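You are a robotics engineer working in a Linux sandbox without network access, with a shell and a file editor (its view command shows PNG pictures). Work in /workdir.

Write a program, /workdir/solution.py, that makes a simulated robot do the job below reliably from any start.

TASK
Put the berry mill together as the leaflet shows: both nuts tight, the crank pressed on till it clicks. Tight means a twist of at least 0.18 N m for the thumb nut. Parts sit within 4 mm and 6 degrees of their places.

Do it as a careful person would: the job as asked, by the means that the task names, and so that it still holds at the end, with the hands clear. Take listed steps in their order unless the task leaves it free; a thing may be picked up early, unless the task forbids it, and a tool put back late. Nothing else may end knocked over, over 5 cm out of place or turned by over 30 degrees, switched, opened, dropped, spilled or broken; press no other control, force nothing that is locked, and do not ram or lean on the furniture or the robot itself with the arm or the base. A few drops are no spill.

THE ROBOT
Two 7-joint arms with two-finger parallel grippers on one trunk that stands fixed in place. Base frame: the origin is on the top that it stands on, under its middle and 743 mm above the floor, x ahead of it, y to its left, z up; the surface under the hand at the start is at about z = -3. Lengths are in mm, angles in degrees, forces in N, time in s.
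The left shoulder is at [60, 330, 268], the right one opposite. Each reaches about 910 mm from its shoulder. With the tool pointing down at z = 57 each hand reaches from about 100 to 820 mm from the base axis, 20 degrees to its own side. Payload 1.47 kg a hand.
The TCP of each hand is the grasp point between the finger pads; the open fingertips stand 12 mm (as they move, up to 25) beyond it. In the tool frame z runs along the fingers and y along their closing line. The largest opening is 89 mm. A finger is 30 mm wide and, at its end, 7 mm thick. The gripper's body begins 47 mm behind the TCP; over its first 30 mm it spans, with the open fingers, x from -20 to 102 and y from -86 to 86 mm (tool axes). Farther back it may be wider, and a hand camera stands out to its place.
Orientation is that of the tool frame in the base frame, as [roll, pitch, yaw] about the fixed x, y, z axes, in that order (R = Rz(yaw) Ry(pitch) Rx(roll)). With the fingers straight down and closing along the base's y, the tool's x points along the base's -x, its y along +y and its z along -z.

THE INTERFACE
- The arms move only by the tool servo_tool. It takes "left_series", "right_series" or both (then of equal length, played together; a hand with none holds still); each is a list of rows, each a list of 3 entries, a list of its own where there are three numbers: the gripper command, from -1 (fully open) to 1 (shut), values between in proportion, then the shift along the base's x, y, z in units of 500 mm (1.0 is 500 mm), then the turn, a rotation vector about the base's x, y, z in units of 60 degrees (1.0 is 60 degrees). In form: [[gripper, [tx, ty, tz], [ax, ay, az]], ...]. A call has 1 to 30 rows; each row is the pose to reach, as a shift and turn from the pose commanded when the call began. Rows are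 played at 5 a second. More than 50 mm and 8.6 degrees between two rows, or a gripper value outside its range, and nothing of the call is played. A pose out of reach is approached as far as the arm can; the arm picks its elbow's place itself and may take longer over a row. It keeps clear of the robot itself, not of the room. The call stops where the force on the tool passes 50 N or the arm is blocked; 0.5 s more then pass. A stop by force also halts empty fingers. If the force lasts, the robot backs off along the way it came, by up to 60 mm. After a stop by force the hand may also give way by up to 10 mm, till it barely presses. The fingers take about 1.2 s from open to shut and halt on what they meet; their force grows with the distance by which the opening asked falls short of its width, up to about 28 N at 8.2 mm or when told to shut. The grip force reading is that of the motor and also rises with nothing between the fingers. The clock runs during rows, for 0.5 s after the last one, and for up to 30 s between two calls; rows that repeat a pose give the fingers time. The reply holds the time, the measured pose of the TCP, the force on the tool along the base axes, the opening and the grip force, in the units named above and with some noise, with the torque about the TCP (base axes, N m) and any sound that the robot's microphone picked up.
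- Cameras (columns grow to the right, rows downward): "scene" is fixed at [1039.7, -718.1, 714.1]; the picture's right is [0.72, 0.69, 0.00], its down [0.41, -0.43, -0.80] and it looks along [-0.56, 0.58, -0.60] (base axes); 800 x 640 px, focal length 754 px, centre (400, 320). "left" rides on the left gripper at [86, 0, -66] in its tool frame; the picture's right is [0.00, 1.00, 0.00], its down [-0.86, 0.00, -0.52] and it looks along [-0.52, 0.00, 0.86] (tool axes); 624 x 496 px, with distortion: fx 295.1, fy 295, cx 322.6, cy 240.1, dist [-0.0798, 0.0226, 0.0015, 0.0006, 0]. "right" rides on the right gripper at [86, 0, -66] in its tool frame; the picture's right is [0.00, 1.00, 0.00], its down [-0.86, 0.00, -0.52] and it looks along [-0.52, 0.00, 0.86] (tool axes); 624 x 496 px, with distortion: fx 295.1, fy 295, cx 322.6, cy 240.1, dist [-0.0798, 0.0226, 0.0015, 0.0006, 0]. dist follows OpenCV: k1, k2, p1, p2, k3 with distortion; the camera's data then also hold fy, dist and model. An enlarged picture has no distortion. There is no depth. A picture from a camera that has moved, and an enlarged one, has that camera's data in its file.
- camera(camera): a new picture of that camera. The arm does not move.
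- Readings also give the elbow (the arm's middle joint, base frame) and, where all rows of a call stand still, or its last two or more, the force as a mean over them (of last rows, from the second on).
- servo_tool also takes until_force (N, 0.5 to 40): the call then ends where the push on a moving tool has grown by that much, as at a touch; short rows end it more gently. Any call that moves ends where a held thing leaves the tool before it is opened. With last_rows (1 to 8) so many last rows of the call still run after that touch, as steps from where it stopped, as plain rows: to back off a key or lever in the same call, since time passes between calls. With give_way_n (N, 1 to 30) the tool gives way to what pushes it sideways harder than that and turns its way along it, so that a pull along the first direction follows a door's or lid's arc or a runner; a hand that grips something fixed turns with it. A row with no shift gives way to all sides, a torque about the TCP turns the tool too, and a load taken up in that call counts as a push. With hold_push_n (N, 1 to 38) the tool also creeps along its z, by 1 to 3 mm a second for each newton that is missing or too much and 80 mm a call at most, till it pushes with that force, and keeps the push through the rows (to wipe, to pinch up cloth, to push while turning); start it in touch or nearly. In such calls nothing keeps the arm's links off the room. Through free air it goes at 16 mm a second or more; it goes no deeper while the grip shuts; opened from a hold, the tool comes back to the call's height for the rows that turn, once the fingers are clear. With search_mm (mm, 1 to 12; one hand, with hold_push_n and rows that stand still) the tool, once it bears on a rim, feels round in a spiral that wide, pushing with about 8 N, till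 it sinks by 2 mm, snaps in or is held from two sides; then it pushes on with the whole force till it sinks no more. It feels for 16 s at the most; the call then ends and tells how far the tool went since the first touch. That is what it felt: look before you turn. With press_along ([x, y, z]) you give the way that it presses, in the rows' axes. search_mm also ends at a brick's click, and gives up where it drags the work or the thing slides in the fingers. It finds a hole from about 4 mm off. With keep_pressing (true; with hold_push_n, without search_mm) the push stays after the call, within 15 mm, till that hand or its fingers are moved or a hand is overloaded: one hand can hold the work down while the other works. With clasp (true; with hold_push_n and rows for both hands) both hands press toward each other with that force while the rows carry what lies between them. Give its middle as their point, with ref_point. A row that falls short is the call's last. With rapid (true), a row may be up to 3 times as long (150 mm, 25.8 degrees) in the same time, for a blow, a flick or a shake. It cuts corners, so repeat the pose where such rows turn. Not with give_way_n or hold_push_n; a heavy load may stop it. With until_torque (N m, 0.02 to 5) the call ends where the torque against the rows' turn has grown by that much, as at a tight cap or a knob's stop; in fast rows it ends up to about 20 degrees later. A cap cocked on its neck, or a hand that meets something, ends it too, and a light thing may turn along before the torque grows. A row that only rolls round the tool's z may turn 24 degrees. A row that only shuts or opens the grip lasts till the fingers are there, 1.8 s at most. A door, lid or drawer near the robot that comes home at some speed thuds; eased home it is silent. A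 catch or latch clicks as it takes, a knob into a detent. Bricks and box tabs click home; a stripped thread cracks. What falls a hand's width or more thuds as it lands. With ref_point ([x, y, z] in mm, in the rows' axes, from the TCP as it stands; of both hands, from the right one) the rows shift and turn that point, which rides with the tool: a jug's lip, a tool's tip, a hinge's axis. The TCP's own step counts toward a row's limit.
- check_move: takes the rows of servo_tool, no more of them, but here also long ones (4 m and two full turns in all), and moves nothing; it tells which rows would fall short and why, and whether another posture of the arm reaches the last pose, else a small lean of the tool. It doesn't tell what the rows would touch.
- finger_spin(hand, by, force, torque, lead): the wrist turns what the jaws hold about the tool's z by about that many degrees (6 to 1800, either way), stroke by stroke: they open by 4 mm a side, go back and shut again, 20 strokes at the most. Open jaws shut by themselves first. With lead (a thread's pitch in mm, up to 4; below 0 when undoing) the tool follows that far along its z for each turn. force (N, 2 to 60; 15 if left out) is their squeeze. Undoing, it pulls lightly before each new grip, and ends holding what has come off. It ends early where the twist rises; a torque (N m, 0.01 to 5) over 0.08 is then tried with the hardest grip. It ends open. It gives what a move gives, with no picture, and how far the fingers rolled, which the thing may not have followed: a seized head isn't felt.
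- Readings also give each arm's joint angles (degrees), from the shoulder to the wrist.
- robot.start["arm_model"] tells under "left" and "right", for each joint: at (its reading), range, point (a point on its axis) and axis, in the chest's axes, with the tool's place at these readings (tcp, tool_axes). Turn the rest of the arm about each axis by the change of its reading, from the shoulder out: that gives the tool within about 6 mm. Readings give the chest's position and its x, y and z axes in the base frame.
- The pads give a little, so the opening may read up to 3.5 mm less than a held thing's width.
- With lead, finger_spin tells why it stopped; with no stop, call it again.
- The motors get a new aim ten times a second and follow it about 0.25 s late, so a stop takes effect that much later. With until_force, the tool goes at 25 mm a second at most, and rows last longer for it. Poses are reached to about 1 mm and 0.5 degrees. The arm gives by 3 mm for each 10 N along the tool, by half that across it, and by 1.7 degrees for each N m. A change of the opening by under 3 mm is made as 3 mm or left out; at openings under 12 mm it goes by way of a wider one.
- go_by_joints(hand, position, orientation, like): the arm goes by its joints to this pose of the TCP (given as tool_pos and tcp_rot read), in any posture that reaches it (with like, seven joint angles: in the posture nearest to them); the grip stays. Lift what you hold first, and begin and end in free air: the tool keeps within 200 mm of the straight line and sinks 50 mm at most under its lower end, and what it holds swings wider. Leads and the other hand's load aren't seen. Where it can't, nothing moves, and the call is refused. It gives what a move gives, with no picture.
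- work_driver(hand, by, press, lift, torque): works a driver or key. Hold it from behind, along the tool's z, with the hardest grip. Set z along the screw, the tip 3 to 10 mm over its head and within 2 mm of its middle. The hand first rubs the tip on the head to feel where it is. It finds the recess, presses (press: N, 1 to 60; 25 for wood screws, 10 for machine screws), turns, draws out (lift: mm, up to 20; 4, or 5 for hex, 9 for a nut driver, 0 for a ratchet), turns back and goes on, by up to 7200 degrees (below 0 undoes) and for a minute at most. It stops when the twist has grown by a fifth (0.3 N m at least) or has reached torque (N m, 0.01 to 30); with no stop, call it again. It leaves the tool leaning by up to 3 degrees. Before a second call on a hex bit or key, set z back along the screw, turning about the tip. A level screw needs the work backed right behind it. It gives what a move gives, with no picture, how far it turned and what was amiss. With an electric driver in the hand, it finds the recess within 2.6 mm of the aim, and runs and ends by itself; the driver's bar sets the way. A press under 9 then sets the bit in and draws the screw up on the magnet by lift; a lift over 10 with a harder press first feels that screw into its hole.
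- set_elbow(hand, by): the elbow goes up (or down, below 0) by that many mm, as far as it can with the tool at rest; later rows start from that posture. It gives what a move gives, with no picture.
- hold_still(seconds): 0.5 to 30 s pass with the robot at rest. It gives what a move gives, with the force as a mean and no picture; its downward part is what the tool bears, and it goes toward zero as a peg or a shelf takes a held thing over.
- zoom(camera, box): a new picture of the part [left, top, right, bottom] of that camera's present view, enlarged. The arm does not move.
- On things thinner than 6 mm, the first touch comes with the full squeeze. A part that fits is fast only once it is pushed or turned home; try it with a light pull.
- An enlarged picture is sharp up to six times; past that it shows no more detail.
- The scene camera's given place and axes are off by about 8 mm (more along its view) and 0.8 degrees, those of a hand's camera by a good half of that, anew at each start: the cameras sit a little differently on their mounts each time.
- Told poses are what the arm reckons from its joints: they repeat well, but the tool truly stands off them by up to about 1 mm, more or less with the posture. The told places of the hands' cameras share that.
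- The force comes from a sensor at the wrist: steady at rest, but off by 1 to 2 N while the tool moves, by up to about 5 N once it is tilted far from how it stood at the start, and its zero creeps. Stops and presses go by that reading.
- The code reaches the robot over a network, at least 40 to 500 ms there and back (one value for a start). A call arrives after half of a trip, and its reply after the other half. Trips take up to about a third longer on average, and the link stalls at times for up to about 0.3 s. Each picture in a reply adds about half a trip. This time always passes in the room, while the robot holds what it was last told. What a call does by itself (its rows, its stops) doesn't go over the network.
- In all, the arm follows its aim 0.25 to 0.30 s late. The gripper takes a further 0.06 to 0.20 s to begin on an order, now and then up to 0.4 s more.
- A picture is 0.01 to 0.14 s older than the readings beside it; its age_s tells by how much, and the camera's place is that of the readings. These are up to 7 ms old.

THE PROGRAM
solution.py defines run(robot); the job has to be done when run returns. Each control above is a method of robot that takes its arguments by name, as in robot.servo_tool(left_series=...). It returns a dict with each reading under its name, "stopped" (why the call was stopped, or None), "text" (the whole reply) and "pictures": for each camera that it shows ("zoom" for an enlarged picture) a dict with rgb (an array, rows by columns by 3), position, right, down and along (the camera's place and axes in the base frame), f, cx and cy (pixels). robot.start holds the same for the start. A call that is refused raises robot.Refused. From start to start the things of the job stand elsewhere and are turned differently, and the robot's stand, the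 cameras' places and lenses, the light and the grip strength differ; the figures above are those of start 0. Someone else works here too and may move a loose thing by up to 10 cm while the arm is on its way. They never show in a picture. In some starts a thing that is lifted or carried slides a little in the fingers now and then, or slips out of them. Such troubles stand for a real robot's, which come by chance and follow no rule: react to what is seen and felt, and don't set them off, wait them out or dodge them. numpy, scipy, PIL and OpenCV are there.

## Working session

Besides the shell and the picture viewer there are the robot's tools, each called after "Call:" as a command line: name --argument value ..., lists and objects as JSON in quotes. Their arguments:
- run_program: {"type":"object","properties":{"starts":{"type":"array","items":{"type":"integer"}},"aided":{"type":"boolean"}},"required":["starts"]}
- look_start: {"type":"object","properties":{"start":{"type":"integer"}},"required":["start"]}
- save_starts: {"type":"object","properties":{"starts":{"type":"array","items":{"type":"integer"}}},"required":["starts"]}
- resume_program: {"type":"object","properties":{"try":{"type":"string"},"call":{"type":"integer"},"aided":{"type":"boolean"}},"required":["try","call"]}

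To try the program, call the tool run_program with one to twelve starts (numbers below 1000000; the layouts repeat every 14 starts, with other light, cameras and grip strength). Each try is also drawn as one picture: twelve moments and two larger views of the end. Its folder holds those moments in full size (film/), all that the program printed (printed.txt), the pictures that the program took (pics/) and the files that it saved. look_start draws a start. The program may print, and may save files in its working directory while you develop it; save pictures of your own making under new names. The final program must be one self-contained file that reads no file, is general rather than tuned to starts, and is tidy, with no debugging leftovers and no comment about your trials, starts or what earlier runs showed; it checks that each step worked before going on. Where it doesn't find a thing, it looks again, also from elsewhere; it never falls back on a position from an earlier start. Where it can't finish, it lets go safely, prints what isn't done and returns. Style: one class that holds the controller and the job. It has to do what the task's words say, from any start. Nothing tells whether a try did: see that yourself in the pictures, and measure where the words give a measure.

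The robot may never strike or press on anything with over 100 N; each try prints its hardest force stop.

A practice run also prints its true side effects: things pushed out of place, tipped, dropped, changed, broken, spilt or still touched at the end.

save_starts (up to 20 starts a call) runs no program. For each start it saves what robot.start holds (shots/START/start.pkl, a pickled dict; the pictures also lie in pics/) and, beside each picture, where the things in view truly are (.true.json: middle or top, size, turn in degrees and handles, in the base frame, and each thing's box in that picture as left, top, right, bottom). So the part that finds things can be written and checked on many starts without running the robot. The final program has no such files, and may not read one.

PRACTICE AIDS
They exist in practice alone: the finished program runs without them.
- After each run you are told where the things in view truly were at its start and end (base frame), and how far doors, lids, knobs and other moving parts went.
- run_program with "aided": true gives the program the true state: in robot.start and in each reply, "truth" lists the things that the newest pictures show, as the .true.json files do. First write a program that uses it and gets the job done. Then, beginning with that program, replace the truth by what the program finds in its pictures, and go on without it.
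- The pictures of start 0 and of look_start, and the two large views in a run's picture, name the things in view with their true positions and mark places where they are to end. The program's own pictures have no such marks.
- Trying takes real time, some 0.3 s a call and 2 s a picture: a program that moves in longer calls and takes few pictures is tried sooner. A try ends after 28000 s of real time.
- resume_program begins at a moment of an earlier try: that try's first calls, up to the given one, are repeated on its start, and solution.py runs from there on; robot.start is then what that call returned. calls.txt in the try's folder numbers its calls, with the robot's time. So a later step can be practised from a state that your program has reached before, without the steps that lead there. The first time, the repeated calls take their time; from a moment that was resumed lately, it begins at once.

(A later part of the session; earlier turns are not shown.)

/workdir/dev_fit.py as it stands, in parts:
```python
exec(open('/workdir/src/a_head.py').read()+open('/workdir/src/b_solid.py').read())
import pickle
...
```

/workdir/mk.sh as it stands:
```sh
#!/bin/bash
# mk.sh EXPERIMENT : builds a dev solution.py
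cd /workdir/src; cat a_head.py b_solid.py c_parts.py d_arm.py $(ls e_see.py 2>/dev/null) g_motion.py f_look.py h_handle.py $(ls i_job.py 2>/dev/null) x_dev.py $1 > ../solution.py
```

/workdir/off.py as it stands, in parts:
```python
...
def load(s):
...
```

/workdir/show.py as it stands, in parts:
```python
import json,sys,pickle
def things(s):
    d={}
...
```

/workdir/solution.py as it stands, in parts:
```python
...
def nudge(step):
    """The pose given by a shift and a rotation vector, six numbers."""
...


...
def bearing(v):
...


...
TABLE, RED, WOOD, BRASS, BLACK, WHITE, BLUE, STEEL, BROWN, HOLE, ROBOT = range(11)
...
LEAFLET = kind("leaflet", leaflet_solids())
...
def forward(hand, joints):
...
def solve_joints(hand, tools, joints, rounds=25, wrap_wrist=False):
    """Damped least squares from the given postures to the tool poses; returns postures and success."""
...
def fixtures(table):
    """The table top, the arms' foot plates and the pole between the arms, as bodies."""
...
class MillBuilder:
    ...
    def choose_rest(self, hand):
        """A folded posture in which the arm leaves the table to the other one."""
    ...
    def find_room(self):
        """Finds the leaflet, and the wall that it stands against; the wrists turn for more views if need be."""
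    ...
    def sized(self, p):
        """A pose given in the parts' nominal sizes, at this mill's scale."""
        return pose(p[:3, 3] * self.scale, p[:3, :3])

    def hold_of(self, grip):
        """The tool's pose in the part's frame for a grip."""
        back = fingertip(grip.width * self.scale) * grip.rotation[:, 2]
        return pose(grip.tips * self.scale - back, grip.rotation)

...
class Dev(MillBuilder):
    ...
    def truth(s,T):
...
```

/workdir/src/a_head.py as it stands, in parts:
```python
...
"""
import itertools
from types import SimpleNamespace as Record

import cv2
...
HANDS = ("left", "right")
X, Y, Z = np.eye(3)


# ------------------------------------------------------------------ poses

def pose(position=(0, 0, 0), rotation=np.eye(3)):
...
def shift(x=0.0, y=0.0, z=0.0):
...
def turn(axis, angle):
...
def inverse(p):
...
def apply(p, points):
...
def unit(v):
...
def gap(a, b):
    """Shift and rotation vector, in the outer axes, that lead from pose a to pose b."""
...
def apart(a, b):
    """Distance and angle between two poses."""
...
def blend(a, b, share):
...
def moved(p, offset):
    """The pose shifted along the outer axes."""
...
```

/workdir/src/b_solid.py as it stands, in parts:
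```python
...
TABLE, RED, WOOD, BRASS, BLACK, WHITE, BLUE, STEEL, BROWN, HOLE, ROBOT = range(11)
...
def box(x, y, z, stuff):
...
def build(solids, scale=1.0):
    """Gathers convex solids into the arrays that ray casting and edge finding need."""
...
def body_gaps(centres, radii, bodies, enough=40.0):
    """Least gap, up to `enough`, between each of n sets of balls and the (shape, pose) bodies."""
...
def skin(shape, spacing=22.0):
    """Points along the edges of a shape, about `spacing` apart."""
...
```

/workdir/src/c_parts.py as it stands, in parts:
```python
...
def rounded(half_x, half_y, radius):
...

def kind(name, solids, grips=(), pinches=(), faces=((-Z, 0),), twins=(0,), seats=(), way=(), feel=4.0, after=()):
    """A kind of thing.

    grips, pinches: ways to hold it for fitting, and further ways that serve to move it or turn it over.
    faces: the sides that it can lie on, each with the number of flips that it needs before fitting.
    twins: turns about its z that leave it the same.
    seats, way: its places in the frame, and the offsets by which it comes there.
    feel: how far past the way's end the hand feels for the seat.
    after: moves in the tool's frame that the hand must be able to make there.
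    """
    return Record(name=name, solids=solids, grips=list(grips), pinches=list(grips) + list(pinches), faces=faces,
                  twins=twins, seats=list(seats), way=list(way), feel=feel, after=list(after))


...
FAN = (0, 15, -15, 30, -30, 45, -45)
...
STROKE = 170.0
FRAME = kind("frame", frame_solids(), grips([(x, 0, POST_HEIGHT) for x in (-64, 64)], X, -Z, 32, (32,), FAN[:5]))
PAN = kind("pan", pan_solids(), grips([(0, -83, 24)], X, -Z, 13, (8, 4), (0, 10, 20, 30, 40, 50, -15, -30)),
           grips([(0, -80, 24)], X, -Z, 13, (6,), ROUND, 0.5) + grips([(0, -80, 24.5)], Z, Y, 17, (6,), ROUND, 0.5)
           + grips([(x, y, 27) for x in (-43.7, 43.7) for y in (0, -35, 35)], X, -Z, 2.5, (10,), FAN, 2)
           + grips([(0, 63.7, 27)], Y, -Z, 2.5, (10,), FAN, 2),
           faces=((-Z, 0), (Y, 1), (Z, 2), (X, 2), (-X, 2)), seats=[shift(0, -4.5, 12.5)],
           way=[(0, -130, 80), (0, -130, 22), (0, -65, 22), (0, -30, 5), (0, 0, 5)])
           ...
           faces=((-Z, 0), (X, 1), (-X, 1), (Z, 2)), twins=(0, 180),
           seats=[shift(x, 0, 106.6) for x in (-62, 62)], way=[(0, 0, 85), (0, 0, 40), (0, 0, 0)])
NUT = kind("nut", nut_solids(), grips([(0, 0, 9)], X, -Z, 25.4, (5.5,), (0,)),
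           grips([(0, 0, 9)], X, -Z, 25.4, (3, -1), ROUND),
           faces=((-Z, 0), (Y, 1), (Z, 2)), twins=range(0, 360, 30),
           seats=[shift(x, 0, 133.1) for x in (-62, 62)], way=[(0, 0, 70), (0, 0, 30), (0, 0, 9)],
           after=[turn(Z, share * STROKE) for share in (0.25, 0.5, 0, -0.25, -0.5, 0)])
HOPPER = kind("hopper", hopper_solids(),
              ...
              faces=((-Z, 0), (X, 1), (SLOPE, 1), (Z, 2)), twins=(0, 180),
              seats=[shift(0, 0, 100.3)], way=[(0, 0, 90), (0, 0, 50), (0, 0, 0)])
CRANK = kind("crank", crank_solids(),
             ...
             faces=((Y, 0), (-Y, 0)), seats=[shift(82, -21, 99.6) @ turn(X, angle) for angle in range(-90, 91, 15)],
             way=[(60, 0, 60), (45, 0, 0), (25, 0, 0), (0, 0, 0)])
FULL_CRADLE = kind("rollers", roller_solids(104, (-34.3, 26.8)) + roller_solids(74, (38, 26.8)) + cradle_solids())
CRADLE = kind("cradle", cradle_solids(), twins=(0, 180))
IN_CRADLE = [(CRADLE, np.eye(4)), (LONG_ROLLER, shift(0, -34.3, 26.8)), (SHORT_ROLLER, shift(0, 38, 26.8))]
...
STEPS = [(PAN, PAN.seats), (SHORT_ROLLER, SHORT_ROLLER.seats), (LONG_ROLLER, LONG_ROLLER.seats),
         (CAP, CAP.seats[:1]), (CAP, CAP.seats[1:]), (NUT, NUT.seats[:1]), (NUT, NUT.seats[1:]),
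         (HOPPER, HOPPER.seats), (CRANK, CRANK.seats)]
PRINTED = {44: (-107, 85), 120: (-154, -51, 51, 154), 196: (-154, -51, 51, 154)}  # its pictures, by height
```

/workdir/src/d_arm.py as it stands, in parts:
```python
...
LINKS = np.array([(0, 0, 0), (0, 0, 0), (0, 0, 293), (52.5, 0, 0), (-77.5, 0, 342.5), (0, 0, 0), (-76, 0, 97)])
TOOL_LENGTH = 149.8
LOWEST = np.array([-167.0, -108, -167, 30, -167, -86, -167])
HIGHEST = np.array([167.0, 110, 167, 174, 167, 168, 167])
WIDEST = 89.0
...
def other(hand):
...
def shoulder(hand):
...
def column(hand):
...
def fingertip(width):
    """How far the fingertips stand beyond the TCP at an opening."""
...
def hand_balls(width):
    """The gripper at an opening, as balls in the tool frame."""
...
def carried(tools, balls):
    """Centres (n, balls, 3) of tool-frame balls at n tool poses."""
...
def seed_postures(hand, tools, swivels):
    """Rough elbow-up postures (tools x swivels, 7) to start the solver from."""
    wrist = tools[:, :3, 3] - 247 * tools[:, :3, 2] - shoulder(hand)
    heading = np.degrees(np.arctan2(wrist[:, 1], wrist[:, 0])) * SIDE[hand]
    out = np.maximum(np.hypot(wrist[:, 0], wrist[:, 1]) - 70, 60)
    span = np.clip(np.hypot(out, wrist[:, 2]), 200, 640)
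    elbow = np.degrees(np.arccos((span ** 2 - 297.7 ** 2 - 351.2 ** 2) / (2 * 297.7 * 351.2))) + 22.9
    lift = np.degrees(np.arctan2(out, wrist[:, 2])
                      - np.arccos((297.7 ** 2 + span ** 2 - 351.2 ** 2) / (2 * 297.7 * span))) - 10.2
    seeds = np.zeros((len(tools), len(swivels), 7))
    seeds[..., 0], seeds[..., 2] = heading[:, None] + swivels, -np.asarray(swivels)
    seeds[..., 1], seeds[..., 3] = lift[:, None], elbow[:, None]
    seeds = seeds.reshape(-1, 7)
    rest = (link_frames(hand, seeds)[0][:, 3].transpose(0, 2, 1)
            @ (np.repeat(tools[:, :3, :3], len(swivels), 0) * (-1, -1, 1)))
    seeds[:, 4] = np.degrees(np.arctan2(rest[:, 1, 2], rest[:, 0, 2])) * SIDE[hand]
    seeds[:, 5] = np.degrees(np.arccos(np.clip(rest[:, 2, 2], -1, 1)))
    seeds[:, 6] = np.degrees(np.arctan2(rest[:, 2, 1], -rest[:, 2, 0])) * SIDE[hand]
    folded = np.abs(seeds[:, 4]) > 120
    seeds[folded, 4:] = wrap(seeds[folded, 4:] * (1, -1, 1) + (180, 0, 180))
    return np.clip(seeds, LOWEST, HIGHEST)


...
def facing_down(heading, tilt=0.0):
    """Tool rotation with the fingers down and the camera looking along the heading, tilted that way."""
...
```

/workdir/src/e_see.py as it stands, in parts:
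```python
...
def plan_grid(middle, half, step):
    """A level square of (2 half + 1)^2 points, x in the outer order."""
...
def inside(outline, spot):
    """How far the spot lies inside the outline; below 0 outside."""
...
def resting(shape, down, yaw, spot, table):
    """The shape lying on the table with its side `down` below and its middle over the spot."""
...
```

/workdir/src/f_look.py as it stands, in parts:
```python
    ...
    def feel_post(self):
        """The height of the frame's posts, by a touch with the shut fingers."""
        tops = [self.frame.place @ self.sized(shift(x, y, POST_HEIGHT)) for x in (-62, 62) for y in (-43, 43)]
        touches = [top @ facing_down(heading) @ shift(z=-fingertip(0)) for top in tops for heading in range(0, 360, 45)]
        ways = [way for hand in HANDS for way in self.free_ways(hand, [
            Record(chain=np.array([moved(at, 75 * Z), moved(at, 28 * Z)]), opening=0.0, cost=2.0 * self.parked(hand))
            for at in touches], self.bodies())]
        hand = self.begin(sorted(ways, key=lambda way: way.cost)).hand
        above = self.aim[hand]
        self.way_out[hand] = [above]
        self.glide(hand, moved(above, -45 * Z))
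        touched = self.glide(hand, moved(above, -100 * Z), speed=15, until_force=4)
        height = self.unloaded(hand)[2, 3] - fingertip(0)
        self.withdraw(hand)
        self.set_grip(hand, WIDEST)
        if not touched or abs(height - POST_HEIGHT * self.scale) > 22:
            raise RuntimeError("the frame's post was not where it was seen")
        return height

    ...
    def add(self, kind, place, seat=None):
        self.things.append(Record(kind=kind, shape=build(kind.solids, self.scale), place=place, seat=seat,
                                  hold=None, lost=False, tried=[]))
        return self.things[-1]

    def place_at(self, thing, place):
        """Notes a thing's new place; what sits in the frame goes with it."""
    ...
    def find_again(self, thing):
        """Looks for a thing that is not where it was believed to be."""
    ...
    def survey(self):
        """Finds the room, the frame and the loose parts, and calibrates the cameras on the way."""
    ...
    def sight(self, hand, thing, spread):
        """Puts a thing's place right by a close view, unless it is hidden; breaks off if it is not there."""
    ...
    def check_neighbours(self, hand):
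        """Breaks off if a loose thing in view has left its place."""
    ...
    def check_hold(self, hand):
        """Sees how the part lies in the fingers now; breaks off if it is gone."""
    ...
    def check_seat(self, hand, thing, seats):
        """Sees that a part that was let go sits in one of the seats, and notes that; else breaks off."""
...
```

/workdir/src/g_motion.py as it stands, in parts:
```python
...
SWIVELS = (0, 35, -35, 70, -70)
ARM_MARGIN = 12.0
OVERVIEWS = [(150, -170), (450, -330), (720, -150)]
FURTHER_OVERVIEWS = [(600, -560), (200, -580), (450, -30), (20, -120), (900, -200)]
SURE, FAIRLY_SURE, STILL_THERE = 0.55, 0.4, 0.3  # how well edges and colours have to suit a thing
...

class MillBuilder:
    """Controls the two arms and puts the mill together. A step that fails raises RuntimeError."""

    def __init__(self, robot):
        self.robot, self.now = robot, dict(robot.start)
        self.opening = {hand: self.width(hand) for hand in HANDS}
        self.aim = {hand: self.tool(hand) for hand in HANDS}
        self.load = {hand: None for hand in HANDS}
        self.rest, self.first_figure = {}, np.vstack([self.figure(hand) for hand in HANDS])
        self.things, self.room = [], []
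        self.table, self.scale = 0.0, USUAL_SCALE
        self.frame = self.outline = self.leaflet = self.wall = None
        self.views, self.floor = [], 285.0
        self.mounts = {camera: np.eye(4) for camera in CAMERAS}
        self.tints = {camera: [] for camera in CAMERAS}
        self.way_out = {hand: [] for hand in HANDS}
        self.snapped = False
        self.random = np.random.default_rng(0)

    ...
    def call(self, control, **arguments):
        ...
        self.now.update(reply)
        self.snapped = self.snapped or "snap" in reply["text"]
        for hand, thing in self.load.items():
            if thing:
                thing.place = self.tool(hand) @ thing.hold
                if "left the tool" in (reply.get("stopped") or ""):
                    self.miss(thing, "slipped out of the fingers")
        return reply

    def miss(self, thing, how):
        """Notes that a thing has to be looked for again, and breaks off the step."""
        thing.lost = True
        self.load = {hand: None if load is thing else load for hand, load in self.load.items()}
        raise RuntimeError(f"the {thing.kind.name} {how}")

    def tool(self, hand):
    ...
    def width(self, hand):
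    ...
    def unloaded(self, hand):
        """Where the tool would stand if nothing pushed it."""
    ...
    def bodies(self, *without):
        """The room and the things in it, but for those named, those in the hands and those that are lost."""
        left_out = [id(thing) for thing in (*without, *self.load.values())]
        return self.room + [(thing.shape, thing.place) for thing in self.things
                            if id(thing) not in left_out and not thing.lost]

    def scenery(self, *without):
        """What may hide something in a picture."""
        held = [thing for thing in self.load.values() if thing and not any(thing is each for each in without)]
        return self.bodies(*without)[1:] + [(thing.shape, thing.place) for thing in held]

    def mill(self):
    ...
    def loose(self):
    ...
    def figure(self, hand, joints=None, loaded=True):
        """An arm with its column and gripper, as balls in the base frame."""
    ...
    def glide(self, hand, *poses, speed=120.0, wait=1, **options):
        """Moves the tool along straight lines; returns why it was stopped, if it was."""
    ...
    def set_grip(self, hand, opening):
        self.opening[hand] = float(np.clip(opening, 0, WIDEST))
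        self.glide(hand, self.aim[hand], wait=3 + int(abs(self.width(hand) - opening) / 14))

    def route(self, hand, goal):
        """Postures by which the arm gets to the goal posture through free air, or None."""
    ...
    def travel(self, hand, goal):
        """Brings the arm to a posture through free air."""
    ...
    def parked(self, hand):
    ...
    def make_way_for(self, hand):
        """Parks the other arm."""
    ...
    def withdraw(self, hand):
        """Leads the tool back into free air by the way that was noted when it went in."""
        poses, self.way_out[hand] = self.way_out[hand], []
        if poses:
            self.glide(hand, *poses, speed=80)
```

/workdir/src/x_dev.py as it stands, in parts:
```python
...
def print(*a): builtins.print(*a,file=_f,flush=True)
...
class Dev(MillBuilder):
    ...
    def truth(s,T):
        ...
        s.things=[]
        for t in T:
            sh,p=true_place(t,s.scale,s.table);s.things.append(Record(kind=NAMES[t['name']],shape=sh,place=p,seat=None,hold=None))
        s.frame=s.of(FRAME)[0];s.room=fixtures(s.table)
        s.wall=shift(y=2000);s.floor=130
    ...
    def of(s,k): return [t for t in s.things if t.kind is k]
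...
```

```bash
cd /workdir && python - <<'EOF'
import re
def sub(path,a,b,count=1):
    s=open(path).read()
    assert s.count(a)>=1,(path,a)
    open(path,'w').write(s.replace(a,b,count))
g='src/g_motion.py'
sub(g,'''        self.snapped = self.snapped or "snap" in reply["text"]
        for hand, thing in self.load.items():
            if thing:
                thing.place = self.tool(hand) @ thing.hold
                if "left the tool" in (reply.get("stopped") or ""):
                    self.miss(thing, "slipped out of the fingers")
        return reply

    def miss(self, thing, how):
        """Notes that a thing has to be looked for again, and breaks off the step."""
        thing.lost = True
        self.load = {hand: None if load is thing else load for hand, load in self.load.items()}
        raise RuntimeError(f"the {thing.kind.name} {how}")
''','''        self.heard += [line for line in reply["text"].splitlines() if line.startswith("heard")]
        for hand, thing in self.load.items():
            if thing:
                thing.place = self.tool(hand) @ thing.hold
                if "left the tool" in (reply.get("stopped") or ""):
                    self.aim[hand] = self.tool(hand)
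                    if self.width(hand) < 1:
                        self.miss(thing, "slipped out of the fingers")
                    raise RuntimeError(f"the {thing.kind.name} slid in the fingers")
        return reply

    def miss(self, thing, how):
        """Notes that a thing has to be looked for again, and breaks off the step."""
        self.load = {hand: None if load is thing else load for hand, load in self.load.items()}
        thing.place = moved(thing.place, (self.table - apply(thing.place, thing.shape.corners)[:, 2].min()) * Z)
        thing.lost = True
        raise RuntimeError(f"the {thing.kind.name} {how}")
''')
sub(g,'''        self.snapped = False
''','''        self.heard, self.keep_clear = [], []
''')
sub(g,'''        """The room and the things in it, but for those named, those in the hands and those that are lost."""
        left_out = [id(thing) for thing in (*without, *self.load.values())]
        return self.room + [(thing.shape, thing.place) for thing in self.things
                            if id(thing) not in left_out and not thing.lost]

    def scenery(self, *without):
        """What may hide something in a picture."""
        held = [thing for thing in self.load.values() if thing and not any(thing is each for each in without)]
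        return self.bodies(*without)[1:] + [(thing.shape, thing.place) for thing in held]
''','''        """The room and the things in it, but for those named and those in the hands."""
        return self.room + solid(thing for thing in self.things if thing not in (*without, *self.load.values()))

    def scenery(self, *without):
        """What may hide something in a picture."""
        return self.room[1:] + solid(thing for thing in self.things if thing not in without and not thing.lost)
''')
sub(g,'''class MillBuilder:''','''def solid(things):
    return [(thing.shape, thing.place) for thing in things]


class MillBuilder:''')
sub(g,'''        poses, self.way_out[hand] = self.way_out[hand], []
        if poses:
            self.glide(hand, *poses, speed=80)
''','''        poses, self.way_out[hand] = self.way_out[hand], self.way_out[hand][-1:]
        if poses:
            self.glide(hand, *poses, speed=80)
        self.way_out[hand] = []

    def begin(self, ways, alone=True):
        """Brings a hand to the start of the first of the ways that it can get to; returns that way."""
        for way in ways[:6]:
            if alone:
                self.make_way_for(way.hand)
            self.withdraw(way.hand)
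            if not self.load[way.hand]:
                self.set_grip(way.hand, way.opening)
            if self.route(way.hand, way.joints[0]) is not None:
                self.travel(way.hand, way.joints[0])
                return way
        raise RuntimeError("no hand finds a free way to the work")
''')
sub(g,'''        self.opening[hand] = float(np.clip(opening, 0, WIDEST))
        self.glide(hand, self.aim[hand], wait=3 + int(abs(self.width(hand) - opening) / 14))
''','''        if abs(opening - self.opening[hand]) > 0.5:
            self.opening[hand] = float(np.clip(opening, 0, WIDEST))
            self.glide(hand, self.aim[hand], wait=3 + int(abs(self.width(hand) - opening) / 14))
''')
sub('src/a_head.py','''from types import SimpleNamespace as Record
''','''from types import SimpleNamespace
''')
sub('src/a_head.py','''X, Y, Z = np.eye(3)
''','''X, Y, Z = np.eye(3)
Record = type("Record", (SimpleNamespace,), {"__eq__": object.__eq__, "__ne__": object.__ne__,
                                             "__hash__": object.__hash__})  # compared by identity
''')
sub('src/c_parts.py','''for share in (0.25, 0.5, 0, -0.25, -0.5, 0)])''','''for share in (0.3, 0.65, 1, 0.5, 0)])''')
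sub('src/c_parts.py','''PRINTED =''','''WORK_SPACE = [box((-135, 190), (-100, 100), (0, 100), ROBOT), box((-65, 65), (-280, 0), (0, 100), ROBOT)]
PRINTED =''')
sub('src/f_look.py','''hold=None, lost=False, tried=[]))''','''grip=None, hold=None, lost=False, tried=[]))''')
EOF
cat > src/h_handle.py <<'EOF'

    # ---------------------------------------------------------- planning
    # A way is a chain of tool poses with an opening and a cost; a way that works also has a hand and postures.

    def sized(self, p):
        """A pose given in the parts' nominal sizes, at this mill's scale."""
        return pose(p[:3, 3] * self.scale, p[:3, :3])

    def hold_of(self, grip, twin=0):
        """The tool's pose in the part's frame for a grip."""
        back = fingertip(grip.width * self.scale) * grip.rotation[:, 2]
        return turn(Z, twin) @ pose(grip.tips * self.scale - back, grip.rotation)

    def grip_in_use(self, thing):
        """The grip as the part now lies in the fingers."""
        tips = inverse(thing.hold) @ shift(z=fingertip(thing.grip.width * self.scale))
        return Record(rotation=tips[:3, :3], tips=tips[:3, 3] / self.scale, width=thing.grip.width, cost=0.0)

    def spread(self, grip, play):
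        return min(grip.width * self.scale + play, WIDEST)

    def hand_gaps(self, chains, opening, bodies, enough=10.0):
        """The room that the gripper has to spare along each chain."""
        balls = hand_balls(opening)
        gaps = body_gaps(carried(chains.reshape(-1, 4, 4), balls), 1.1 * balls[:, 3] - 0.35, bodies, enough)
        return gaps.reshape(len(chains), -1).min(1)

    def free_ways(self, hand, ways, bodies, least=0.5, partner=None):
        """Those of the ways that the hand can follow with `least` room to spare, the cheapest first."""
        clear = []
        for opening in {way.opening for way in ways}:
            some = [way for way in ways if way.opening == opening]
            chains = np.array([way.chain for way in some])
            stretch = np.linalg.norm(chains[..., :3, 3] - WRIST * chains[..., :3, 2] - shoulder(hand), axis=2).max(1)
            near = np.flatnonzero((stretch < FULL_STRETCH) & (chains[..., 2, 2].max(1) < 0.3))
            for i, room in zip(near, self.hand_gaps(chains[near], opening, bodies, least + 8) if len(near) else ()):
                if room > least:
                    some[i].cost += (least + 8 - room) / 16 + 2.5 * (1 + chains[i, :, 2, 2].max())
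                    clear.append(some[i])
        if not clear:
            return []
        costs, postures = self.postures(hand, np.array([way.chain for way in clear]), bodies, partner)
        for way, cost, joints in zip(clear, costs, postures):
            way.cost, way.joints, way.hand = way.cost + cost, joints, hand
        return cheapest(way for way in clear if np.isfinite(way.cost))

    def ways_to_take(self, hand, thing, place, grips, without=()):
        """Ways to the thing at a place and off with it: upward, or out of the frame as it went in."""
        kind, exits, ways = thing.kind, [20 * Z, 110 * Z], []
        corners = apply(inverse(self.frame.place) @ place, thing.shape.corners) / self.scale
        if (np.abs(corners[:, :2]) < (97, 72)).all(1).any():
            exits = np.subtract(kind.way[-2::-1], kind.way[-1]) @ self.frame.place[:3, :3].T
        for grip, twin in itertools.product(grips, kind.twins):
            at = place @ self.hold_of(grip, twin)
            chain = [moved(at @ shift(z=-60), 60 * Z), at @ shift(z=-60), at @ shift(z=-25), at]
            chain = np.array(chain + [moved(at, offset) for offset in exits])
            cost = grip.cost + 0.7 * thing.tried.count(grip) + 0.3 * self.parked(hand)
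            ways += [Record(thing=thing, grip=grip, twin=twin, chain=chain, opening=self.spread(grip, play),
                            cost=cost + extra) for play, extra in ((26, 0.0), (12, 0.7))]
        return self.free_ways(hand, ways, self.bodies(thing, *without) + [(thing.shape, place)])

    def ways_to_put(self, hand, kind, grips, paths, bodies, after=(), least=0.5):
        """Ways to lead a part along one of the paths, each with its `places`, and to let go of it there."""
        ways = []
        for grip, twin in itertools.product(grips, kind.twins):
            hold = self.hold_of(grip, twin)
            for path in paths:
                chain = path.places @ hold
                chain = np.concatenate([chain, chain[-1] @ np.array([*after, shift(z=-60)])])
                ways.append(Record(path=path, grip=grip, twin=twin, chain=chain, opening=self.spread(grip, 5),
                                   cost=path.cost))
        return self.free_ways(hand, ways, bodies, least)

    def ways_to_fit(self, thing, seats, mill, around, hands=HANDS, grips=None):
        """Ways to set the part into one of the seats; `mill` and `around` are bodies, the frame the first."""
        kind, points, paths = thing.kind, skin(thing.shape), []
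        for seat in seats:
            places = np.array([mill[0][1] @ self.sized(shift(*offset) @ seat) for offset in kind.way])
            if body_gaps(carried(places, points), np.zeros(len(points)), around[1:]).min() > 4:
                paths.append(Record(seat=seat, places=places, cost=apart(seat, np.eye(4))[1] / 60))
        return cheapest(way for hand in hands for way in self.ways_to_put(
            hand, kind, grips or kind.grips, paths, mill + around, kind.after, -1.5 if grips else 0.5))

    def ways_to_fit_now(self, thing, seats, without=(), **choice):
        return self.ways_to_fit(thing, seats, solid(self.mill()), self.bodies(thing, *self.mill(), *without), **choice)

    def ways_to_fetch(self, thing, place, puts):
        """Ways to take the thing at a place with a hand and a grip that suit one of the ways to put it."""
        ways = []
        for hand in HANDS:
            costs = {put.grip: put.cost for put in puts[::-1] if put.hand == hand}
            for way in self.ways_to_take(hand, thing, place, costs):
                way.cost += costs[way.grip]
                ways.append(way)
        return cheapest(ways)

    def flips(self, thing):
        """How often the thing has to be turned over before it lies as it should."""
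        return min(thing.kind.faces, key=lambda face: min(
            (thing.place @ turn(Z, twin))[2, :3] @ face[0] for twin in thing.kind.twins))[1]

    def free_spots(self, thing):
        """Spots on the table with room for the thing, out of the work's way; near and roomy ones first."""
        spots = plan_grid((400, 0, self.table + 12), 9, 45.0)
        spots = spots[[inside(self.outline, spot) > thing.shape.radius + 30 for spot in spots]]
        gaps = body_gaps(spots[:, None], [thing.shape.radius], self.bodies(thing)[1:], 70.0)
        wanted = (gaps > 18) & (body_gaps(spots[:, None], [thing.shape.radius], self.keep_clear) > 0)
        costs = (np.linalg.norm(spots - thing.place[:3, 3], axis=1) / 300 - gaps / 35
                 + np.linalg.norm(spots - (400, 0, 0), axis=1) / 200)
        return spots[wanted][np.argsort(costs[wanted])]

    def way_to_lay(self, thing, takes, puts=None, most_flips=2):
        """A way to lay the thing on the table with one of the takes' grips, if it can be so that one of the
        puts may follow; with the take as its `take`. None if there is none."""
        kind, bodies, spots = thing.kind, self.bodies(thing), self.free_spots(thing)[:45]
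        grips = [{take.grip: take for take in takes[::-1] if take.hand == hand} for hand in HANDS]
        for down, flips in sorted(kind.faces, key=lambda face: face[1]):
            yaws = np.arange(0, 360 / len(kind.twins) if abs(down[2]) == 1 else 360, 30)
            for spot in spots if flips <= most_flips else ():
                places = [resting(thing.shape, down, yaw, spot, self.table) for yaw in yaws]
                paths = [Record(places=np.array([moved(place, lift * Z) for lift in (110, 50, 0)]), cost=0.0)
                         for place in places]
                ways = []
                for hand, choice in zip(HANDS, grips):
                    for way in self.ways_to_put(hand, kind, list(choice)[-10:], paths, bodies):
                        way.take = choice[way.grip]
                        way.cost += way.take.cost
                        ways.append(way)
                for path, way in reversed({way.path: way for way in cheapest(ways)[::-1]}.items()):
                    if flips or not puts or any(fetch.cost < 9 for fetch in
                                                self.ways_to_fetch(thing, path.places[-1], puts)):
                        return way
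        return None

    def ways_to_press(self, site, bodies):
        """Ways for one hand's shut fingers to the crank's hub, each with a `brace` for the other hand opposite."""
        def ways(hand, x, partner):
            side, found = np.sign(x), []
            for lean, tilt in itertools.product((*FAN, 60, -60), (0, 20, 40)):
                at = (site @ self.sized(shift(x, -21, 99.6)) @ turn(X, lean) @ shift(14 * side)
                      @ facing_down(90 + 90 * side, tilt) @ shift(15, 0, (2 if tilt else 9) - fingertip(0)))
                found.append(Record(chain=np.array([at @ shift(z=-90), at]), opening=0.0, cost=tilt / 40))
            return self.free_ways(hand, found, bodies, partner=partner)

        pushes = []
        for hand in HANDS:
            for push in ways(hand, 109, column(other(hand)))[:3]:
                for brace in ways(other(hand), -80, self.figure(hand, push.joints[-1]))[:1]:
                    push.brace, push.cost = brace, max(push.cost, brace.cost)
                    pushes.append(push)
        return cheapest(pushes)

    # ----------------------------------------------- taking and putting

    def follow(self, way, slack):
        """Shifts a way onto its thing as that is seen now; breaks off if it has moved too far for that."""
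        before = way.thing.place
        self.sight(way.hand, way.thing, slack)
        if max(apart(before, way.thing.place)) > 2 * slack:
            raise RuntimeError(f"the {way.thing.kind.name} has been moved")
        way.chain = way.thing.place @ inverse(before) @ way.chain

    def reach_for(self, way):
        """From the start of a way, closes the fingers on its thing."""
        hand, thing = way.hand, way.thing
        self.check_neighbours(hand)
        self.follow(way, 7.0)
        self.way_out[hand] = [way.chain[0]]
        self.glide(hand, way.chain[1])
        self.follow(way, 3.0)
        self.way_out[hand] = [way.chain[1], way.chain[0]]
        if self.glide(hand, way.chain[3], until_force=8):
            thing.tried.append(way.grip)
            self.miss(thing, "stopped the open fingers")
        self.follow(way, 2.5)
        self.set_grip(hand, 0)
        thing.tried.append(way.grip)
        if not -4.5 < self.width(hand) - way.grip.width * self.scale < 2.5:
            self.set_grip(hand, way.opening)
            self.miss(thing, "is not between the fingers as it should be")

    def take(self, ways):
        """Picks up a part by one of the ways; returns the hand."""
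        way = self.begin(ways)
        hand, thing = way.hand, way.thing
        self.reach_for(way)
        thing.grip, thing.hold = way.grip, inverse(self.hold_of(way.grip, way.twin))
        self.load[hand], self.way_out[hand] = thing, list(way.chain[4:])
        if self.glide(hand, way.chain[4], until_force=12):
            self.release(hand)
            raise RuntimeError(f"the {thing.kind.name} is stuck")
        self.withdraw(hand)
        self.check_hold(hand)
        return hand

    def release(self, hand):
        """Opens the fingers as far as there is room and draws them off the part."""
        thing, chain = self.load[hand], np.array([[self.aim[hand], self.aim[hand] @ shift(z=-25)]])
        roomy = [play for play in (16, 10) if self.hand_gaps(chain, self.spread(thing.grip, play), self.bodies()) > 1]
        self.load[hand], self.way_out[hand] = None, [self.aim[hand] @ shift(z=-60)]
        self.set_grip(hand, self.spread(thing.grip, max(roomy, default=5)))
        self.withdraw(hand)

    def lay(self, way):
        """Sets the held part on the table."""
        hand, thing = self.begin([way]).hand, self.load[way.hand]
        goal = way.path.places[-1] @ turn(Z, way.twin)
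        at = goal @ inverse(thing.hold)
        self.way_out[hand] = [way.chain[0]]
        self.glide(hand, moved(at, 60 * Z))
        if not self.glide(hand, moved(at, 8 * Z), until_force=4):
            self.glide(hand, moved(at, -5 * Z), speed=12, until_force=3.5)
        self.release(hand)
        thing.place = goal
        self.sight(hand, thing, 6.0)

    def set_down(self, hand):
        """Frees a hand of what it holds."""
        thing = self.load[hand]
        if self.width(hand) < thing.grip.width * self.scale - 6:
            self.miss(thing, "has slipped out of the fingers")
        way = self.way_to_lay(thing, [Record(hand=hand, grip=self.grip_in_use(thing), cost=0.0)])
        if way is None:
            raise RuntimeError(f"there is no place to set the {thing.kind.name} down")
        self.lay(way)

    def relay(self, thing, puts=None):
        """Lays a loose thing in a better place or on a better side; tells whether there is a way to do that."""
        flips = self.flips(thing)
        takes = cheapest(way for hand in HANDS for way in self.ways_to_take(
            hand, thing, thing.place, thing.kind.pinches))
        way = self.way_to_lay(thing, takes, puts, max(flips - 1, 0)) or self.way_to_lay(thing, takes, None, flips)
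        if way is None:
            return False
        self.take([way.take])
        self.lay(way)
        return True
EOF
cat > src/i_job.py <<'EOF'

    # ------------------------------------------------ a site for the frame

    def workable(self, site, limit):
        """Whether every step can be done, at a cost under the limit, with the frame at the site."""
        around = self.room + solid(thing for thing in self.things if thing.kind in dict(IN_CRADLE))
        parts = [next(thing for thing in self.things if thing.kind is kind) for kind, _ in STEPS]
        mill = [(self.frame.shape, site)] + [
            (part.shape, site @ self.sized(seats[len(seats) // 2])) for part, (_, seats) in zip(parts, STEPS)]

        def easy(ways):
            return bool(ways) and ways[0].cost < limit

        def fits(step):
            return easy(self.ways_to_fit(parts[step], STEPS[step][1], mill[:step + 1], around))

        return fits(0) and easy(self.ways_to_press(site, mill + around)) and all(map(fits, range(len(STEPS))[:0:-1]))

    def sweep_of(self, site):
        """The frame's base at places along its way to the site."""
        base = build([box((-100, 100), (-75, 75), (0, 120), BROWN)], self.scale)
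        return [(base, blend(self.frame.place, site, share)) for share in np.linspace(1, 0, 7, endpoint=False)]

    def in_the_way(self, things, bodies, room):
        return [thing for thing in things for points in [apply(thing.place, skin(thing.shape))]
                if body_gaps(points[None], np.zeros(len(points)), bodies)[0] < room]

    def choose_site(self, limit):
        """The nearest place to which the frame can be drawn and where all the work can be done, or None."""
        start, space = self.frame.place, build(WORK_SPACE, self.scale)
        fixed = self.room[1:] + solid(thing for thing in self.things if thing.kind is CRADLE)
        rim = apply(shift(z=14), rounded(100, 75, 1) @ np.eye(2, 3) * self.scale)
        rim = np.vstack([np.linspace(a, b, 8) for a, b in zip(rim, np.roll(rim, 1, axis=0))])
        rim[:, 2] = 5
        sites = [moved(start @ turn(Z, yaw), offset)
                 for offset in plan_grid((0, 0, 0), 7, 50.0) for yaw in range(-180, 180, 20)]
        efforts = [np.dot(apart(start, site), (1 / 100, 1 / 45)) for site in sites]
        queue = [(effort, number, False) for number, effort in enumerate(efforts) if effort > 0]
        heapq.heapify(queue)
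        room = min(body_gaps(apply(start, rim)[None], np.zeros(len(rim)), fixed)[0] - 1, 15)
        while queue:
            effort, number, weighed = heapq.heappop(queue)
            site = sites[number]
            if weighed:
                if self.workable(site, limit):
                    return site
            elif min(inside(self.outline, spot) for spot in apply(site, rim[::8])) > 20:
                swept = self.sweep_of(site)
                if body_gaps(carried(np.array([p for _, p in swept]), rim), np.zeros(len(rim)), fixed).min() > room:
                    blockers = self.in_the_way(self.loose(), swept + [(space, site)], 8)
                    heapq.heappush(queue, (effort + 0.7 * len(blockers), number, True))
        return None

    def drag(self, site):
        """Draws the frame, which is too heavy to lift, toward the site by one of its walls."""
        frame, ways = self.frame, []
        distance, angle = apart(frame.place, site)
        for share, hand in itertools.product((1.0, 0.5), HANDS):
            goal = blend(frame.place, site, share * min(1, 200 / (distance + 1), 60 / (angle + 1)))
            beyond = goal @ turn(Z, np.clip(gap(frame.place, goal)[5], -8, 8))
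            places = [blend(frame.place, goal, part) for part in (0, 0.25, 0.5, 0.75)] + [beyond, goal]
            options = []
            for grip in FRAME.grips:
                hold = self.hold_of(grip)
                at = frame.place @ hold
                chain = [moved(at @ shift(z=-60), 50 * Z), at @ shift(z=-60), at @ shift(z=-25), at]
                chain += [moved(place @ hold, 4 * Z) for place in places] + [goal @ hold, goal @ hold @ shift(z=-70)]
                options.append(Record(thing=frame, grip=grip, goal=goal, chain=np.array(chain),
                                      opening=self.spread(grip, 26), cost=6 * (1 - share)))
            ways += self.free_ways(hand, options, self.bodies(frame))
        way = self.begin(cheapest(ways))
        self.reach_for(way)
        if not self.glide(way.hand, *way.chain[4:7], speed=70, wait=0):
            self.glide(way.hand, *way.chain[7:-1], speed=70)
        self.set_grip(way.hand, way.opening)
        self.way_out[way.hand] = [self.aim[way.hand] @ shift(z=-70)]
        self.place_at(frame, self.tool(way.hand) @ inverse(self.hold_of(way.grip)))
        self.withdraw(way.hand)
        self.find_again(frame)

    def place_frame(self):
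        """Sees to it that the frame stands where the hands can do every step."""
        site, space = None, build(WORK_SPACE, self.scale)
        for _ in range(10):
            if self.workable(self.frame.place, 6.5):
                self.keep_clear = [(space, self.frame.place)]
                return
            if site is None or max(apart(site, self.frame.place)) < 6:
                site = next((site for site in map(self.choose_site, (4.5, 6.5)) if site is not None), None)
            if site is None:
                break
            self.keep_clear = self.sweep_of(site) + [(space, site)]
            for thing in self.in_the_way(self.loose(), self.keep_clear[:-1], 14):
                if thing.kind not in dict(IN_CRADLE):
                    self.relay(thing)
            self.drag(site)
        raise RuntimeError("the frame cannot be brought to a place where it can be worked on")

    # ---------------------------------------------------------- the steps

    def fetch(self, kind, seats):
        """Picks up a part of the kind so that it can be fitted, moving it or others first if need be."""
        parts = [thing for thing in self.loose() if thing.kind is kind]
        for _ in range(5):
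            puts = self.ways_to_fit_now(parts[0], seats, parts)
            ways = cheapest(way for part in parts for way in self.ways_to_fetch(part, part.place, puts))
            if ways:
                return self.take(ways)
            if not (puts and any(self.relay(part, puts) for part in sorted(parts, key=self.flips))):
                self.make_room(parts[0], None if puts else seats)
        raise RuntimeError(f"the {kind.name} cannot be picked up for fitting")

    def make_room(self, part, seats):
        """Moves away a loose thing that keeps the hands from the seats or, without seats, from the part."""
        def opens(without):
            if seats:
                return self.ways_to_fit_now(part, seats, without)
            return any(self.ways_to_take(hand, part, part.place, part.kind.pinches, without) for hand in HANDS)

        spot = (self.frame if seats else part).place[:3, 3]
        others = sorted((thing for thing in self.loose() if thing is not part),
                        key=lambda thing: np.linalg.norm(thing.place[:3, 3] - spot))
        singly = (thing for thing in others if opens([thing]))
        jointly = (thing for count, thing in enumerate(others, 1) if opens(others[:count]))
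        if not any(self.relay(thing) for thing in itertools.chain(singly, jointly)):
            raise RuntimeError(f"the hands cannot get at the {part.kind.name} or its seat")

    def insert(self, hand, seats):
        """Leads the held part into one of the seats, by sight and at the last by touch."""
        thing, kind = self.load[hand], self.load[hand].kind
        way = self.begin(self.ways_to_fit_now(thing, seats, hands=[hand], grips=[self.grip_in_use(thing)]))

        def sighted():
            self.sight(hand, self.frame, 3.0)
            self.check_hold(hand)
            return [self.frame.place @ self.sized(shift(*offset) @ way.path.seat) @ turn(Z, way.twin)
                    @ inverse(thing.hold) for offset in kind.way]

        def short():
            return (chain[-1] - self.unloaded(hand))[:3, 3] @ inward

        chain = sighted()
        for _ in range(3):
            self.way_out[hand] = [chain[0]]
            self.glide(hand, chain[1], speed=70)
            chain = sighted()
            inward = unit((chain[-1] - chain[-2])[:3, 3])
            for step in range(1, len(chain) - 1):
                if self.glide(hand, chain[step], until_force=4):
                    break
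                self.way_out[hand].insert(0, chain[step])
            else:
                self.glide(hand, moved(chain[-1], kind.feel * inward), speed=12, until_force=3)
                if kind.search and (short() > 3 or kind is NUT):
                    self.glide(hand, self.aim[hand], wait=3, hold_push_n=kind.search, search_mm=4,
                               press_along=inward.tolist())
                if short() < 3:
                    self.way_out[hand] = [self.aim[hand], *self.way_out[hand]]
                    return inward
            self.withdraw(hand)
        raise RuntimeError(f"the {kind.name} does not go into its seat")

    def tighten(self, hand):
        """Turns the held nut down its stud, stroke by stroke, till it is tight."""
        nut, start = self.load[hand], self.aim[hand]
        self.load[hand], nut.lost = None, True
        for _ in range(22):
            reply = self.call("finger_spin", hand=hand, by=STROKE, force=15, torque=NUT_TORQUE, lead=1.0)
            self.aim[hand], self.opening[hand] = self.tool(hand), self.width(hand)
            self.way_out[hand] = [self.aim[hand] @ shift(z=-60)]
            if "torque asked for" in (reply["stopped"] or ""):
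                self.load[hand], nut.lost = nut, False
                return
            back = moved(start, (self.aim[hand][2, 3] - start[2, 3]) * Z)
            self.glide(hand, back @ turn(Z, gap(np.eye(4), inverse(back) @ self.aim[hand])[5] / 2), back, speed=230)
        raise RuntimeError("the nut does not get tight")

    def fit(self, kind, seats):
        hand = self.fetch(kind, seats)
        thing, inward = self.load[hand], self.insert(hand, seats)
        if kind is PAN:
            self.glide(hand, moved(self.aim[hand], -0.7 * inward))
            self.glide(hand, moved(self.aim[hand], -9 * Z), speed=10, until_force=3)
        if kind is NUT:
            self.tighten(hand)
        self.release(hand)
        self.check_seat(hand, thing, seats)

    def press_crank(self):
        """Presses the crank on till it clicks, while the other hand holds the frame from the far side."""
        push = self.begin(self.ways_to_press(self.frame.place, self.bodies()))
        brace, axis = self.begin([push.brace], alone=False), self.frame.place[:3, 0]
        self.heard.clear()
        for way, toward in ((brace, axis), (push, -axis)):
            self.way_out[way.hand] = [way.chain[1], way.chain[0]]
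            self.glide(way.hand, way.chain[1] @ shift(z=-45))
            if self.glide(way.hand, way.chain[1], until_force=6):
                raise RuntimeError("the fingers do not get beside the mill")
            if not self.glide(way.hand, moved(way.chain[1], 24 * toward), speed=10, until_force=3):
                raise RuntimeError("the fingers do not meet the mill")
        for force in (8, 14, 20, 26, 32, 38, 38):
            if not self.clicked():
                self.glide(push.hand, self.aim[push.hand], wait=5, hold_push_n=force, press_along=(-axis).tolist())
        self.withdraw(push.hand)
        self.withdraw(brace.hand)
        if not self.clicked():
            raise RuntimeError("the crank has not clicked")

    def clicked(self):
        return any(word in sound for sound in self.heard for word in ("snap", "click"))

    # ------------------------------------------------------ the whole job

    def free_hands(self):
        for hand in HANDS:
            self.withdraw(hand)
            if self.load[hand]:
                self.set_down(hand)

    def persist(self, step, *arguments, attempts=8):
        """Does a step; after a mishap, frees the hands, finds what was lost and tries again."""
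        for attempt in range(attempts):
            try:
                self.free_hands()
                for thing in self.things:
                    if thing.lost:
                        self.find_again(thing)
                return step(*arguments)
            except (RuntimeError, self.robot.Refused) as mishap:
                print(f"Trouble: {mishap}.")
        raise RuntimeError("a step keeps failing")

    def stand_clear(self):
        for hand in self.rest:
            self.travel(hand, self.rest[hand])

    def build_mill(self):
        to_do = [kind.name for kind, _ in STEPS] + ["pressing the crank on"]
        try:
            self.survey()
            self.persist(self.place_frame, attempts=4)
            for kind, seats in STEPS:
                self.persist(self.fit, kind, seats)
                to_do.pop(0)
            self.persist(self.press_crank, attempts=3)
            to_do.pop(0)
        except (RuntimeError, self.robot.Refused) as trouble:
            print(f"Giving up: {trouble}.")
        for last_step in (self.free_hands, self.free_hands, self.stand_clear):
            with contextlib.suppress(RuntimeError, self.robot.Refused):
                last_step()
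        print("Not done: " + ", ".join(to_do) + "." if to_do else "The mill is put together.")
EOF
cat > src/z_run.py <<'EOF'


def run(robot):
    MillBuilder(robot).build_mill()
EOF
python - <<'EOF'
def sub(path,a,b,count=1):
    s=open(path).read()
    assert s.count(a)>=1,(path,a)
    open(path,'w').write(s.replace(a,b,count))
sub('src/a_head.py','import itertools\n','import contextlib\nimport heapq\nimport itertools\n')
sub('src/g_motion.py','''def solid(things):''','''def cheapest(ways):
    return sorted(ways, key=lambda way: way.cost)


def solid(things):''')
sub('src/g_motion.py','''ARM_MARGIN = 12.0
''','''ARM_MARGIN = 12.0
NUT_TORQUE = 0.3  # N m, well over the 0.18 that counts as tight
''')
sub('src/d_arm.py','''TOOL_LENGTH = 149.8
''','''TOOL_LENGTH = 149.8
WRIST, FULL_STRETCH = 247.0, 722.0  # the wrist lies so far behind the TCP, and at most so far from the shoulder
''')
sub('src/d_arm.py','- 247 * tools','- WRIST * tools')
c='src/c_parts.py'
sub(c,'''twins=(0,), seats=(), way=(), feel=4.0, after=()):''','''twins=(0,), seats=(), way=(), feel=4.0,
         search=0.0, after=()):''')
sub(c,'''    feel: how far past the way's end the hand feels for the seat.
''','''    feel, search: how far past the way's end the hand feels for the seat, and with what push it gropes for it.
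''')
sub(c,'feel=feel, after','feel=feel, search=search, after')
sub(c,'way=[(0, 0, 85), (0, 0, 40), (0, 0, 0)])','way=[(0, 0, 85), (0, 0, 40), (0, 0, 0)], search=8)')
sub(c,'(0, 0, 30), (0, 0, 9)],','(0, 0, 30), (0, 0, 9)], search=6,')
sub(c,'(0, 0, 50), (0, 0, 0)])','(0, 0, 50), (0, 0, 0)], search=5)')
sub(c,'(25, 0, 0), (0, 0, 0)])','(28, 0, 0), (0, 0, 0)], search=5)')
sub('src/f_look.py','''        hand = self.begin(sorted(ways, key=lambda way: way.cost)).hand''','''        hand = self.begin(cheapest(ways)).hand''')
sub('src/x_dev.py','seat=None,hold=None))','seat=None,hold=None,grip=None,lost=False,tried=[]))')
sub('src/x_dev.py',"s.frame=s.of(FRAME)[0];","s.frame=s.of(FRAME)[0];s.frame.seat=np.eye(4);s.things.sort(key=lambda t:t is not s.frame);")
EOF
cat shots/0/pics/000_scene.true.json | head -c 900; echo; ls runs/020_start0
```

```text
{"time_s": 0.0, "things": [{"name": "mill frame", "centre": [406.0, 66.0, 64.0], "size": [188.0, 141.0, 133.0], "yaw": -68.0, "tilt": 0, "foot_top_z": [-3.0, 131.0], "box": [396, 197, 513, 327]}, {"name": "juice pan", "centre": [608.0, -76.0, 14.0], "size": [85.0, 147.0, 33.0], "yaw": 23.0, "tilt": 0, "foot_top_z": [-3.0, 30.0], "box": [463, 331, 545, 414]}, {"name": "long-shafted roller", "centre": [179.0, -105.0, 22.0], "size": [36.0, 36.0, 167.0], "yaw": -105.0, "tilt": 90, "foot_top_z": [3.0, 42.0], "box": [263, 238, 310, 290]}, {"name": "short-shafted roller", "centre": [183.0, -36.0, 22.0], "size": [36.0, 36.0, 139.0], "yaw": -105.0, "tilt": 90, "foot_top_z": [3.0, 42.0], "box": [299, 227, 340, 269]}, {"name": "bearing cap", "centre": [406.0, -130.0, 10.0], "size": [26.0, 68.0, 26.0], "yaw": 32.0, "tilt": 0, "foot_top_z": [-3.0, 23.0], "box": [357, 313, 385, 352]}, {"name": "bearin
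calls.txt
dev.txt
film
film.png
pics
printed.txt
solution.py
views.pkl
```

```bash
cd /workdir && cat > mkroom.py <<'EOF'
exec(open('off.py').read())
R={}
for s in (14,1,2,3,4,5,6,7,8,9,10,11,12,13):
    m,st=load(s);m.frame.lost=False;m.table=[t for t in m.T if t['name']=='mill frame'][0]['foot_top_z'][0];m.leaflet=None
    m.find_room();m.find_room()
    R[s]=dict(outline=m.outline,wall=m.wall,wallbox=m.room[-1][0].lows[0,1],leaf=m.leaflet.place,ls=m.leaflet.scale)
    print(s,m.leaflet.place[:2,3].round(),[t['centre'] for t in m.T if t['name']=='leaflet'],len(m.T),flush=True)
pickle.dump(R,open('rooms.pkl','wb'))
EOF
cat > dry.py <<'EOF'
import sys,pickle,time
exec(open('solution.py').read())
from show import things
ROOMS=pickle.load(open('rooms.pkl','rb'))
class Refused(Exception): pass
class Fake:
    Refused=Refused
    def __init__(s,st):
        s.start=st;s.q={h:np.array(st[h+'_joint angles']) for h in HANDS};s.w={h:89. for h in HANDS};s.n=0;s.t=0
        st.update(s.state())
    def state(s,stop=None,text=''):
        d=dict(stopped=stop,text=text);s.n+=1
        for h in HANDS:
            T=forward(h,s.q[h])[0]
            d.update({h+'_tool_pos':T[:3,3].tolist(),h+'_tcp_rot':Rotation.from_matrix(T[:3,:3]).as_euler('xyz',degrees=True).tolist(),h+'_joint angles':s.q[h].tolist(),h+'_grip_width':s.w[h],h+'_force':[0,0,0]})
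        return d
    def go_by_joints(s,hand,position,orientation,like): s.t+=1+np.abs(s.q[hand]-like).max()/40;s.q[hand]=np.array(like);return s.state()
    def servo_tool(s,**k):
        h='left' if 'left_series' in k else 'right';rows=k[h+'_series'];assert 1<=len(rows)<=30;T0=s.m.aim[h];last=np.zeros(6)
        for g,t,a in rows:
            st=np.r_[np.array(t)*500,np.array(a)*60];assert np.linalg.norm((st-last)[:3])<=50 and apart(nudge(st),nudge(last))[1]<=8.6,(st,last);last=st
            T=pose(T0[:3,3]+st[:3],nudge(st)[:3,:3]@T0[:3,:3]);q,ok=solve_joints(h,T[None],s.q[h][None]);s.q[h]=q[0]
        if not ok[0]: print('  SHORT',h,apart(forward(h,q)[0],T),q.round())
        s.t+=len(rows)*.2+.5
        s.w[h]=(1-g)/2*89
        if g==1 and s.m.gw: s.w[h]=s.m.gw
        return s.state('touch' if k.get('until_force')==3 and s.m.touch else None,'heard: snap' if 'hold_push_n' in k and 'search_mm' not in k else '')
    def finger_spin(s,hand,by,**k):
        s.k=getattr(s,'k',0)+1
        for a in (.3,.3,.4):
            q,ok=solve_joints(hand,(forward(hand,s.q[hand])[0]@turn(Z,by*a))[None],s.q[hand][None]);s.q[hand]=q[0]
            if not ok[0]: print('  SHORT spin')
        return s.state('torque asked for' if s.k%2==0 else None)
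class Dry(Dev):
    gw=0;touch=False
    def call(s,c,**k): return MillBuilder.call(s,c,**k)
    def survey(s):
        s.truth(things(s.no));R=ROOMS[s.no%14 or 14];s.things=[t for t in s.things if t.kind is not LEAFLET]
        s.outline,s.wall=R['outline'],R['wall'];s.room=fixtures(s.table)+[(build(LEAFLET.solids,R['ls']),R['leaf']),(build([box((-3000,3000),(R['wallbox'],900),(-5,2000),WHITE)]),s.wall)]
        for h in HANDS: s.choose_rest(h)
        s.floor=s.table+105
    def sight(s,*a): pass
    def check_neighbours(s,*a): pass
    def check_hold(s,*a): pass
    def find_again(s,t): t.lost=False
    def check_seat(s,h,t,seats):
        t.seat=min(seats,key=lambda q:sum(apart(s.frame.place@s.sized(q),t.place)));t.place=s.frame.place@s.sized(t.seat)
    def reach_for(s,w):
        s.gw=w.grip.width*s.scale;MillBuilder.reach_for(s,w);s.say(f'{w.thing.kind.name[:4]}:{w.hand[0]}{w.cost:.1f}')
    def lay(s,w): s.say(f'LAY{w.path.places[-1][:2,3].round().astype(int)}');MillBuilder.lay(s,w)
    def choose_site(s,l):
        r=MillBuilder.choose_site(s,l);s.say(f'SITE({l}) {s.frame.place[:2,3].round()},{bearing(s.frame.place[:3,0]):.0f}->'+(f'{r[:2,3].round()},{bearing(r[:3,0]):.0f}' if r is not None else 'none'));return r
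    def press_crank(s): s.gw=0;s.touch=True;MillBuilder.press_crank(s)
    def say(s,x): builtins.print(x,f'({time.time()-s.t0:.0f})',end=' ',flush=True)
if __name__=='__main__':
  for no in map(int,sys.argv[1:]):
    r=Fake(pickle.load(open(f'shots/{no}/start.pkl','rb')));m=Dry(r);r.m=m;m.no=no;m.t0=time.time();m.say(f'== {no}')
    m.build_mill();print('   calls',r.n,'robot time',int(r.t),'cpu',int(time.time()-m.t0))
EOF
echo > src/x0.py; ./mk.sh x0.py; export OMP_NUM_THREADS=1 OPENBLAS_NUM_THREADS=1; time python mkroom.py
```

```text
Traceback (most recent call last):
  File "/workdir/mkroom.py", line 7, in <module>
    print(s,m.leaflet.place[:2,3].round(),[t['centre'] for t in m.T if t['name']=='leaflet'],len(m.T),flush=True)
    ~~~~~^^^^^^^^^^^^^^^^^^^^^^^^^^^^^^^^^^^^^^^^^^^^^^^^^^^^^^^^^^^^^^^^^^^^^^^^^^^^^^^^^^^^^^^^^^^^^^^^^^^^^^^^
TypeError: print() got an unexpected keyword argument 'flush'

real	0m7.117s
user	0m6.594s
sys	0m0.428s
```

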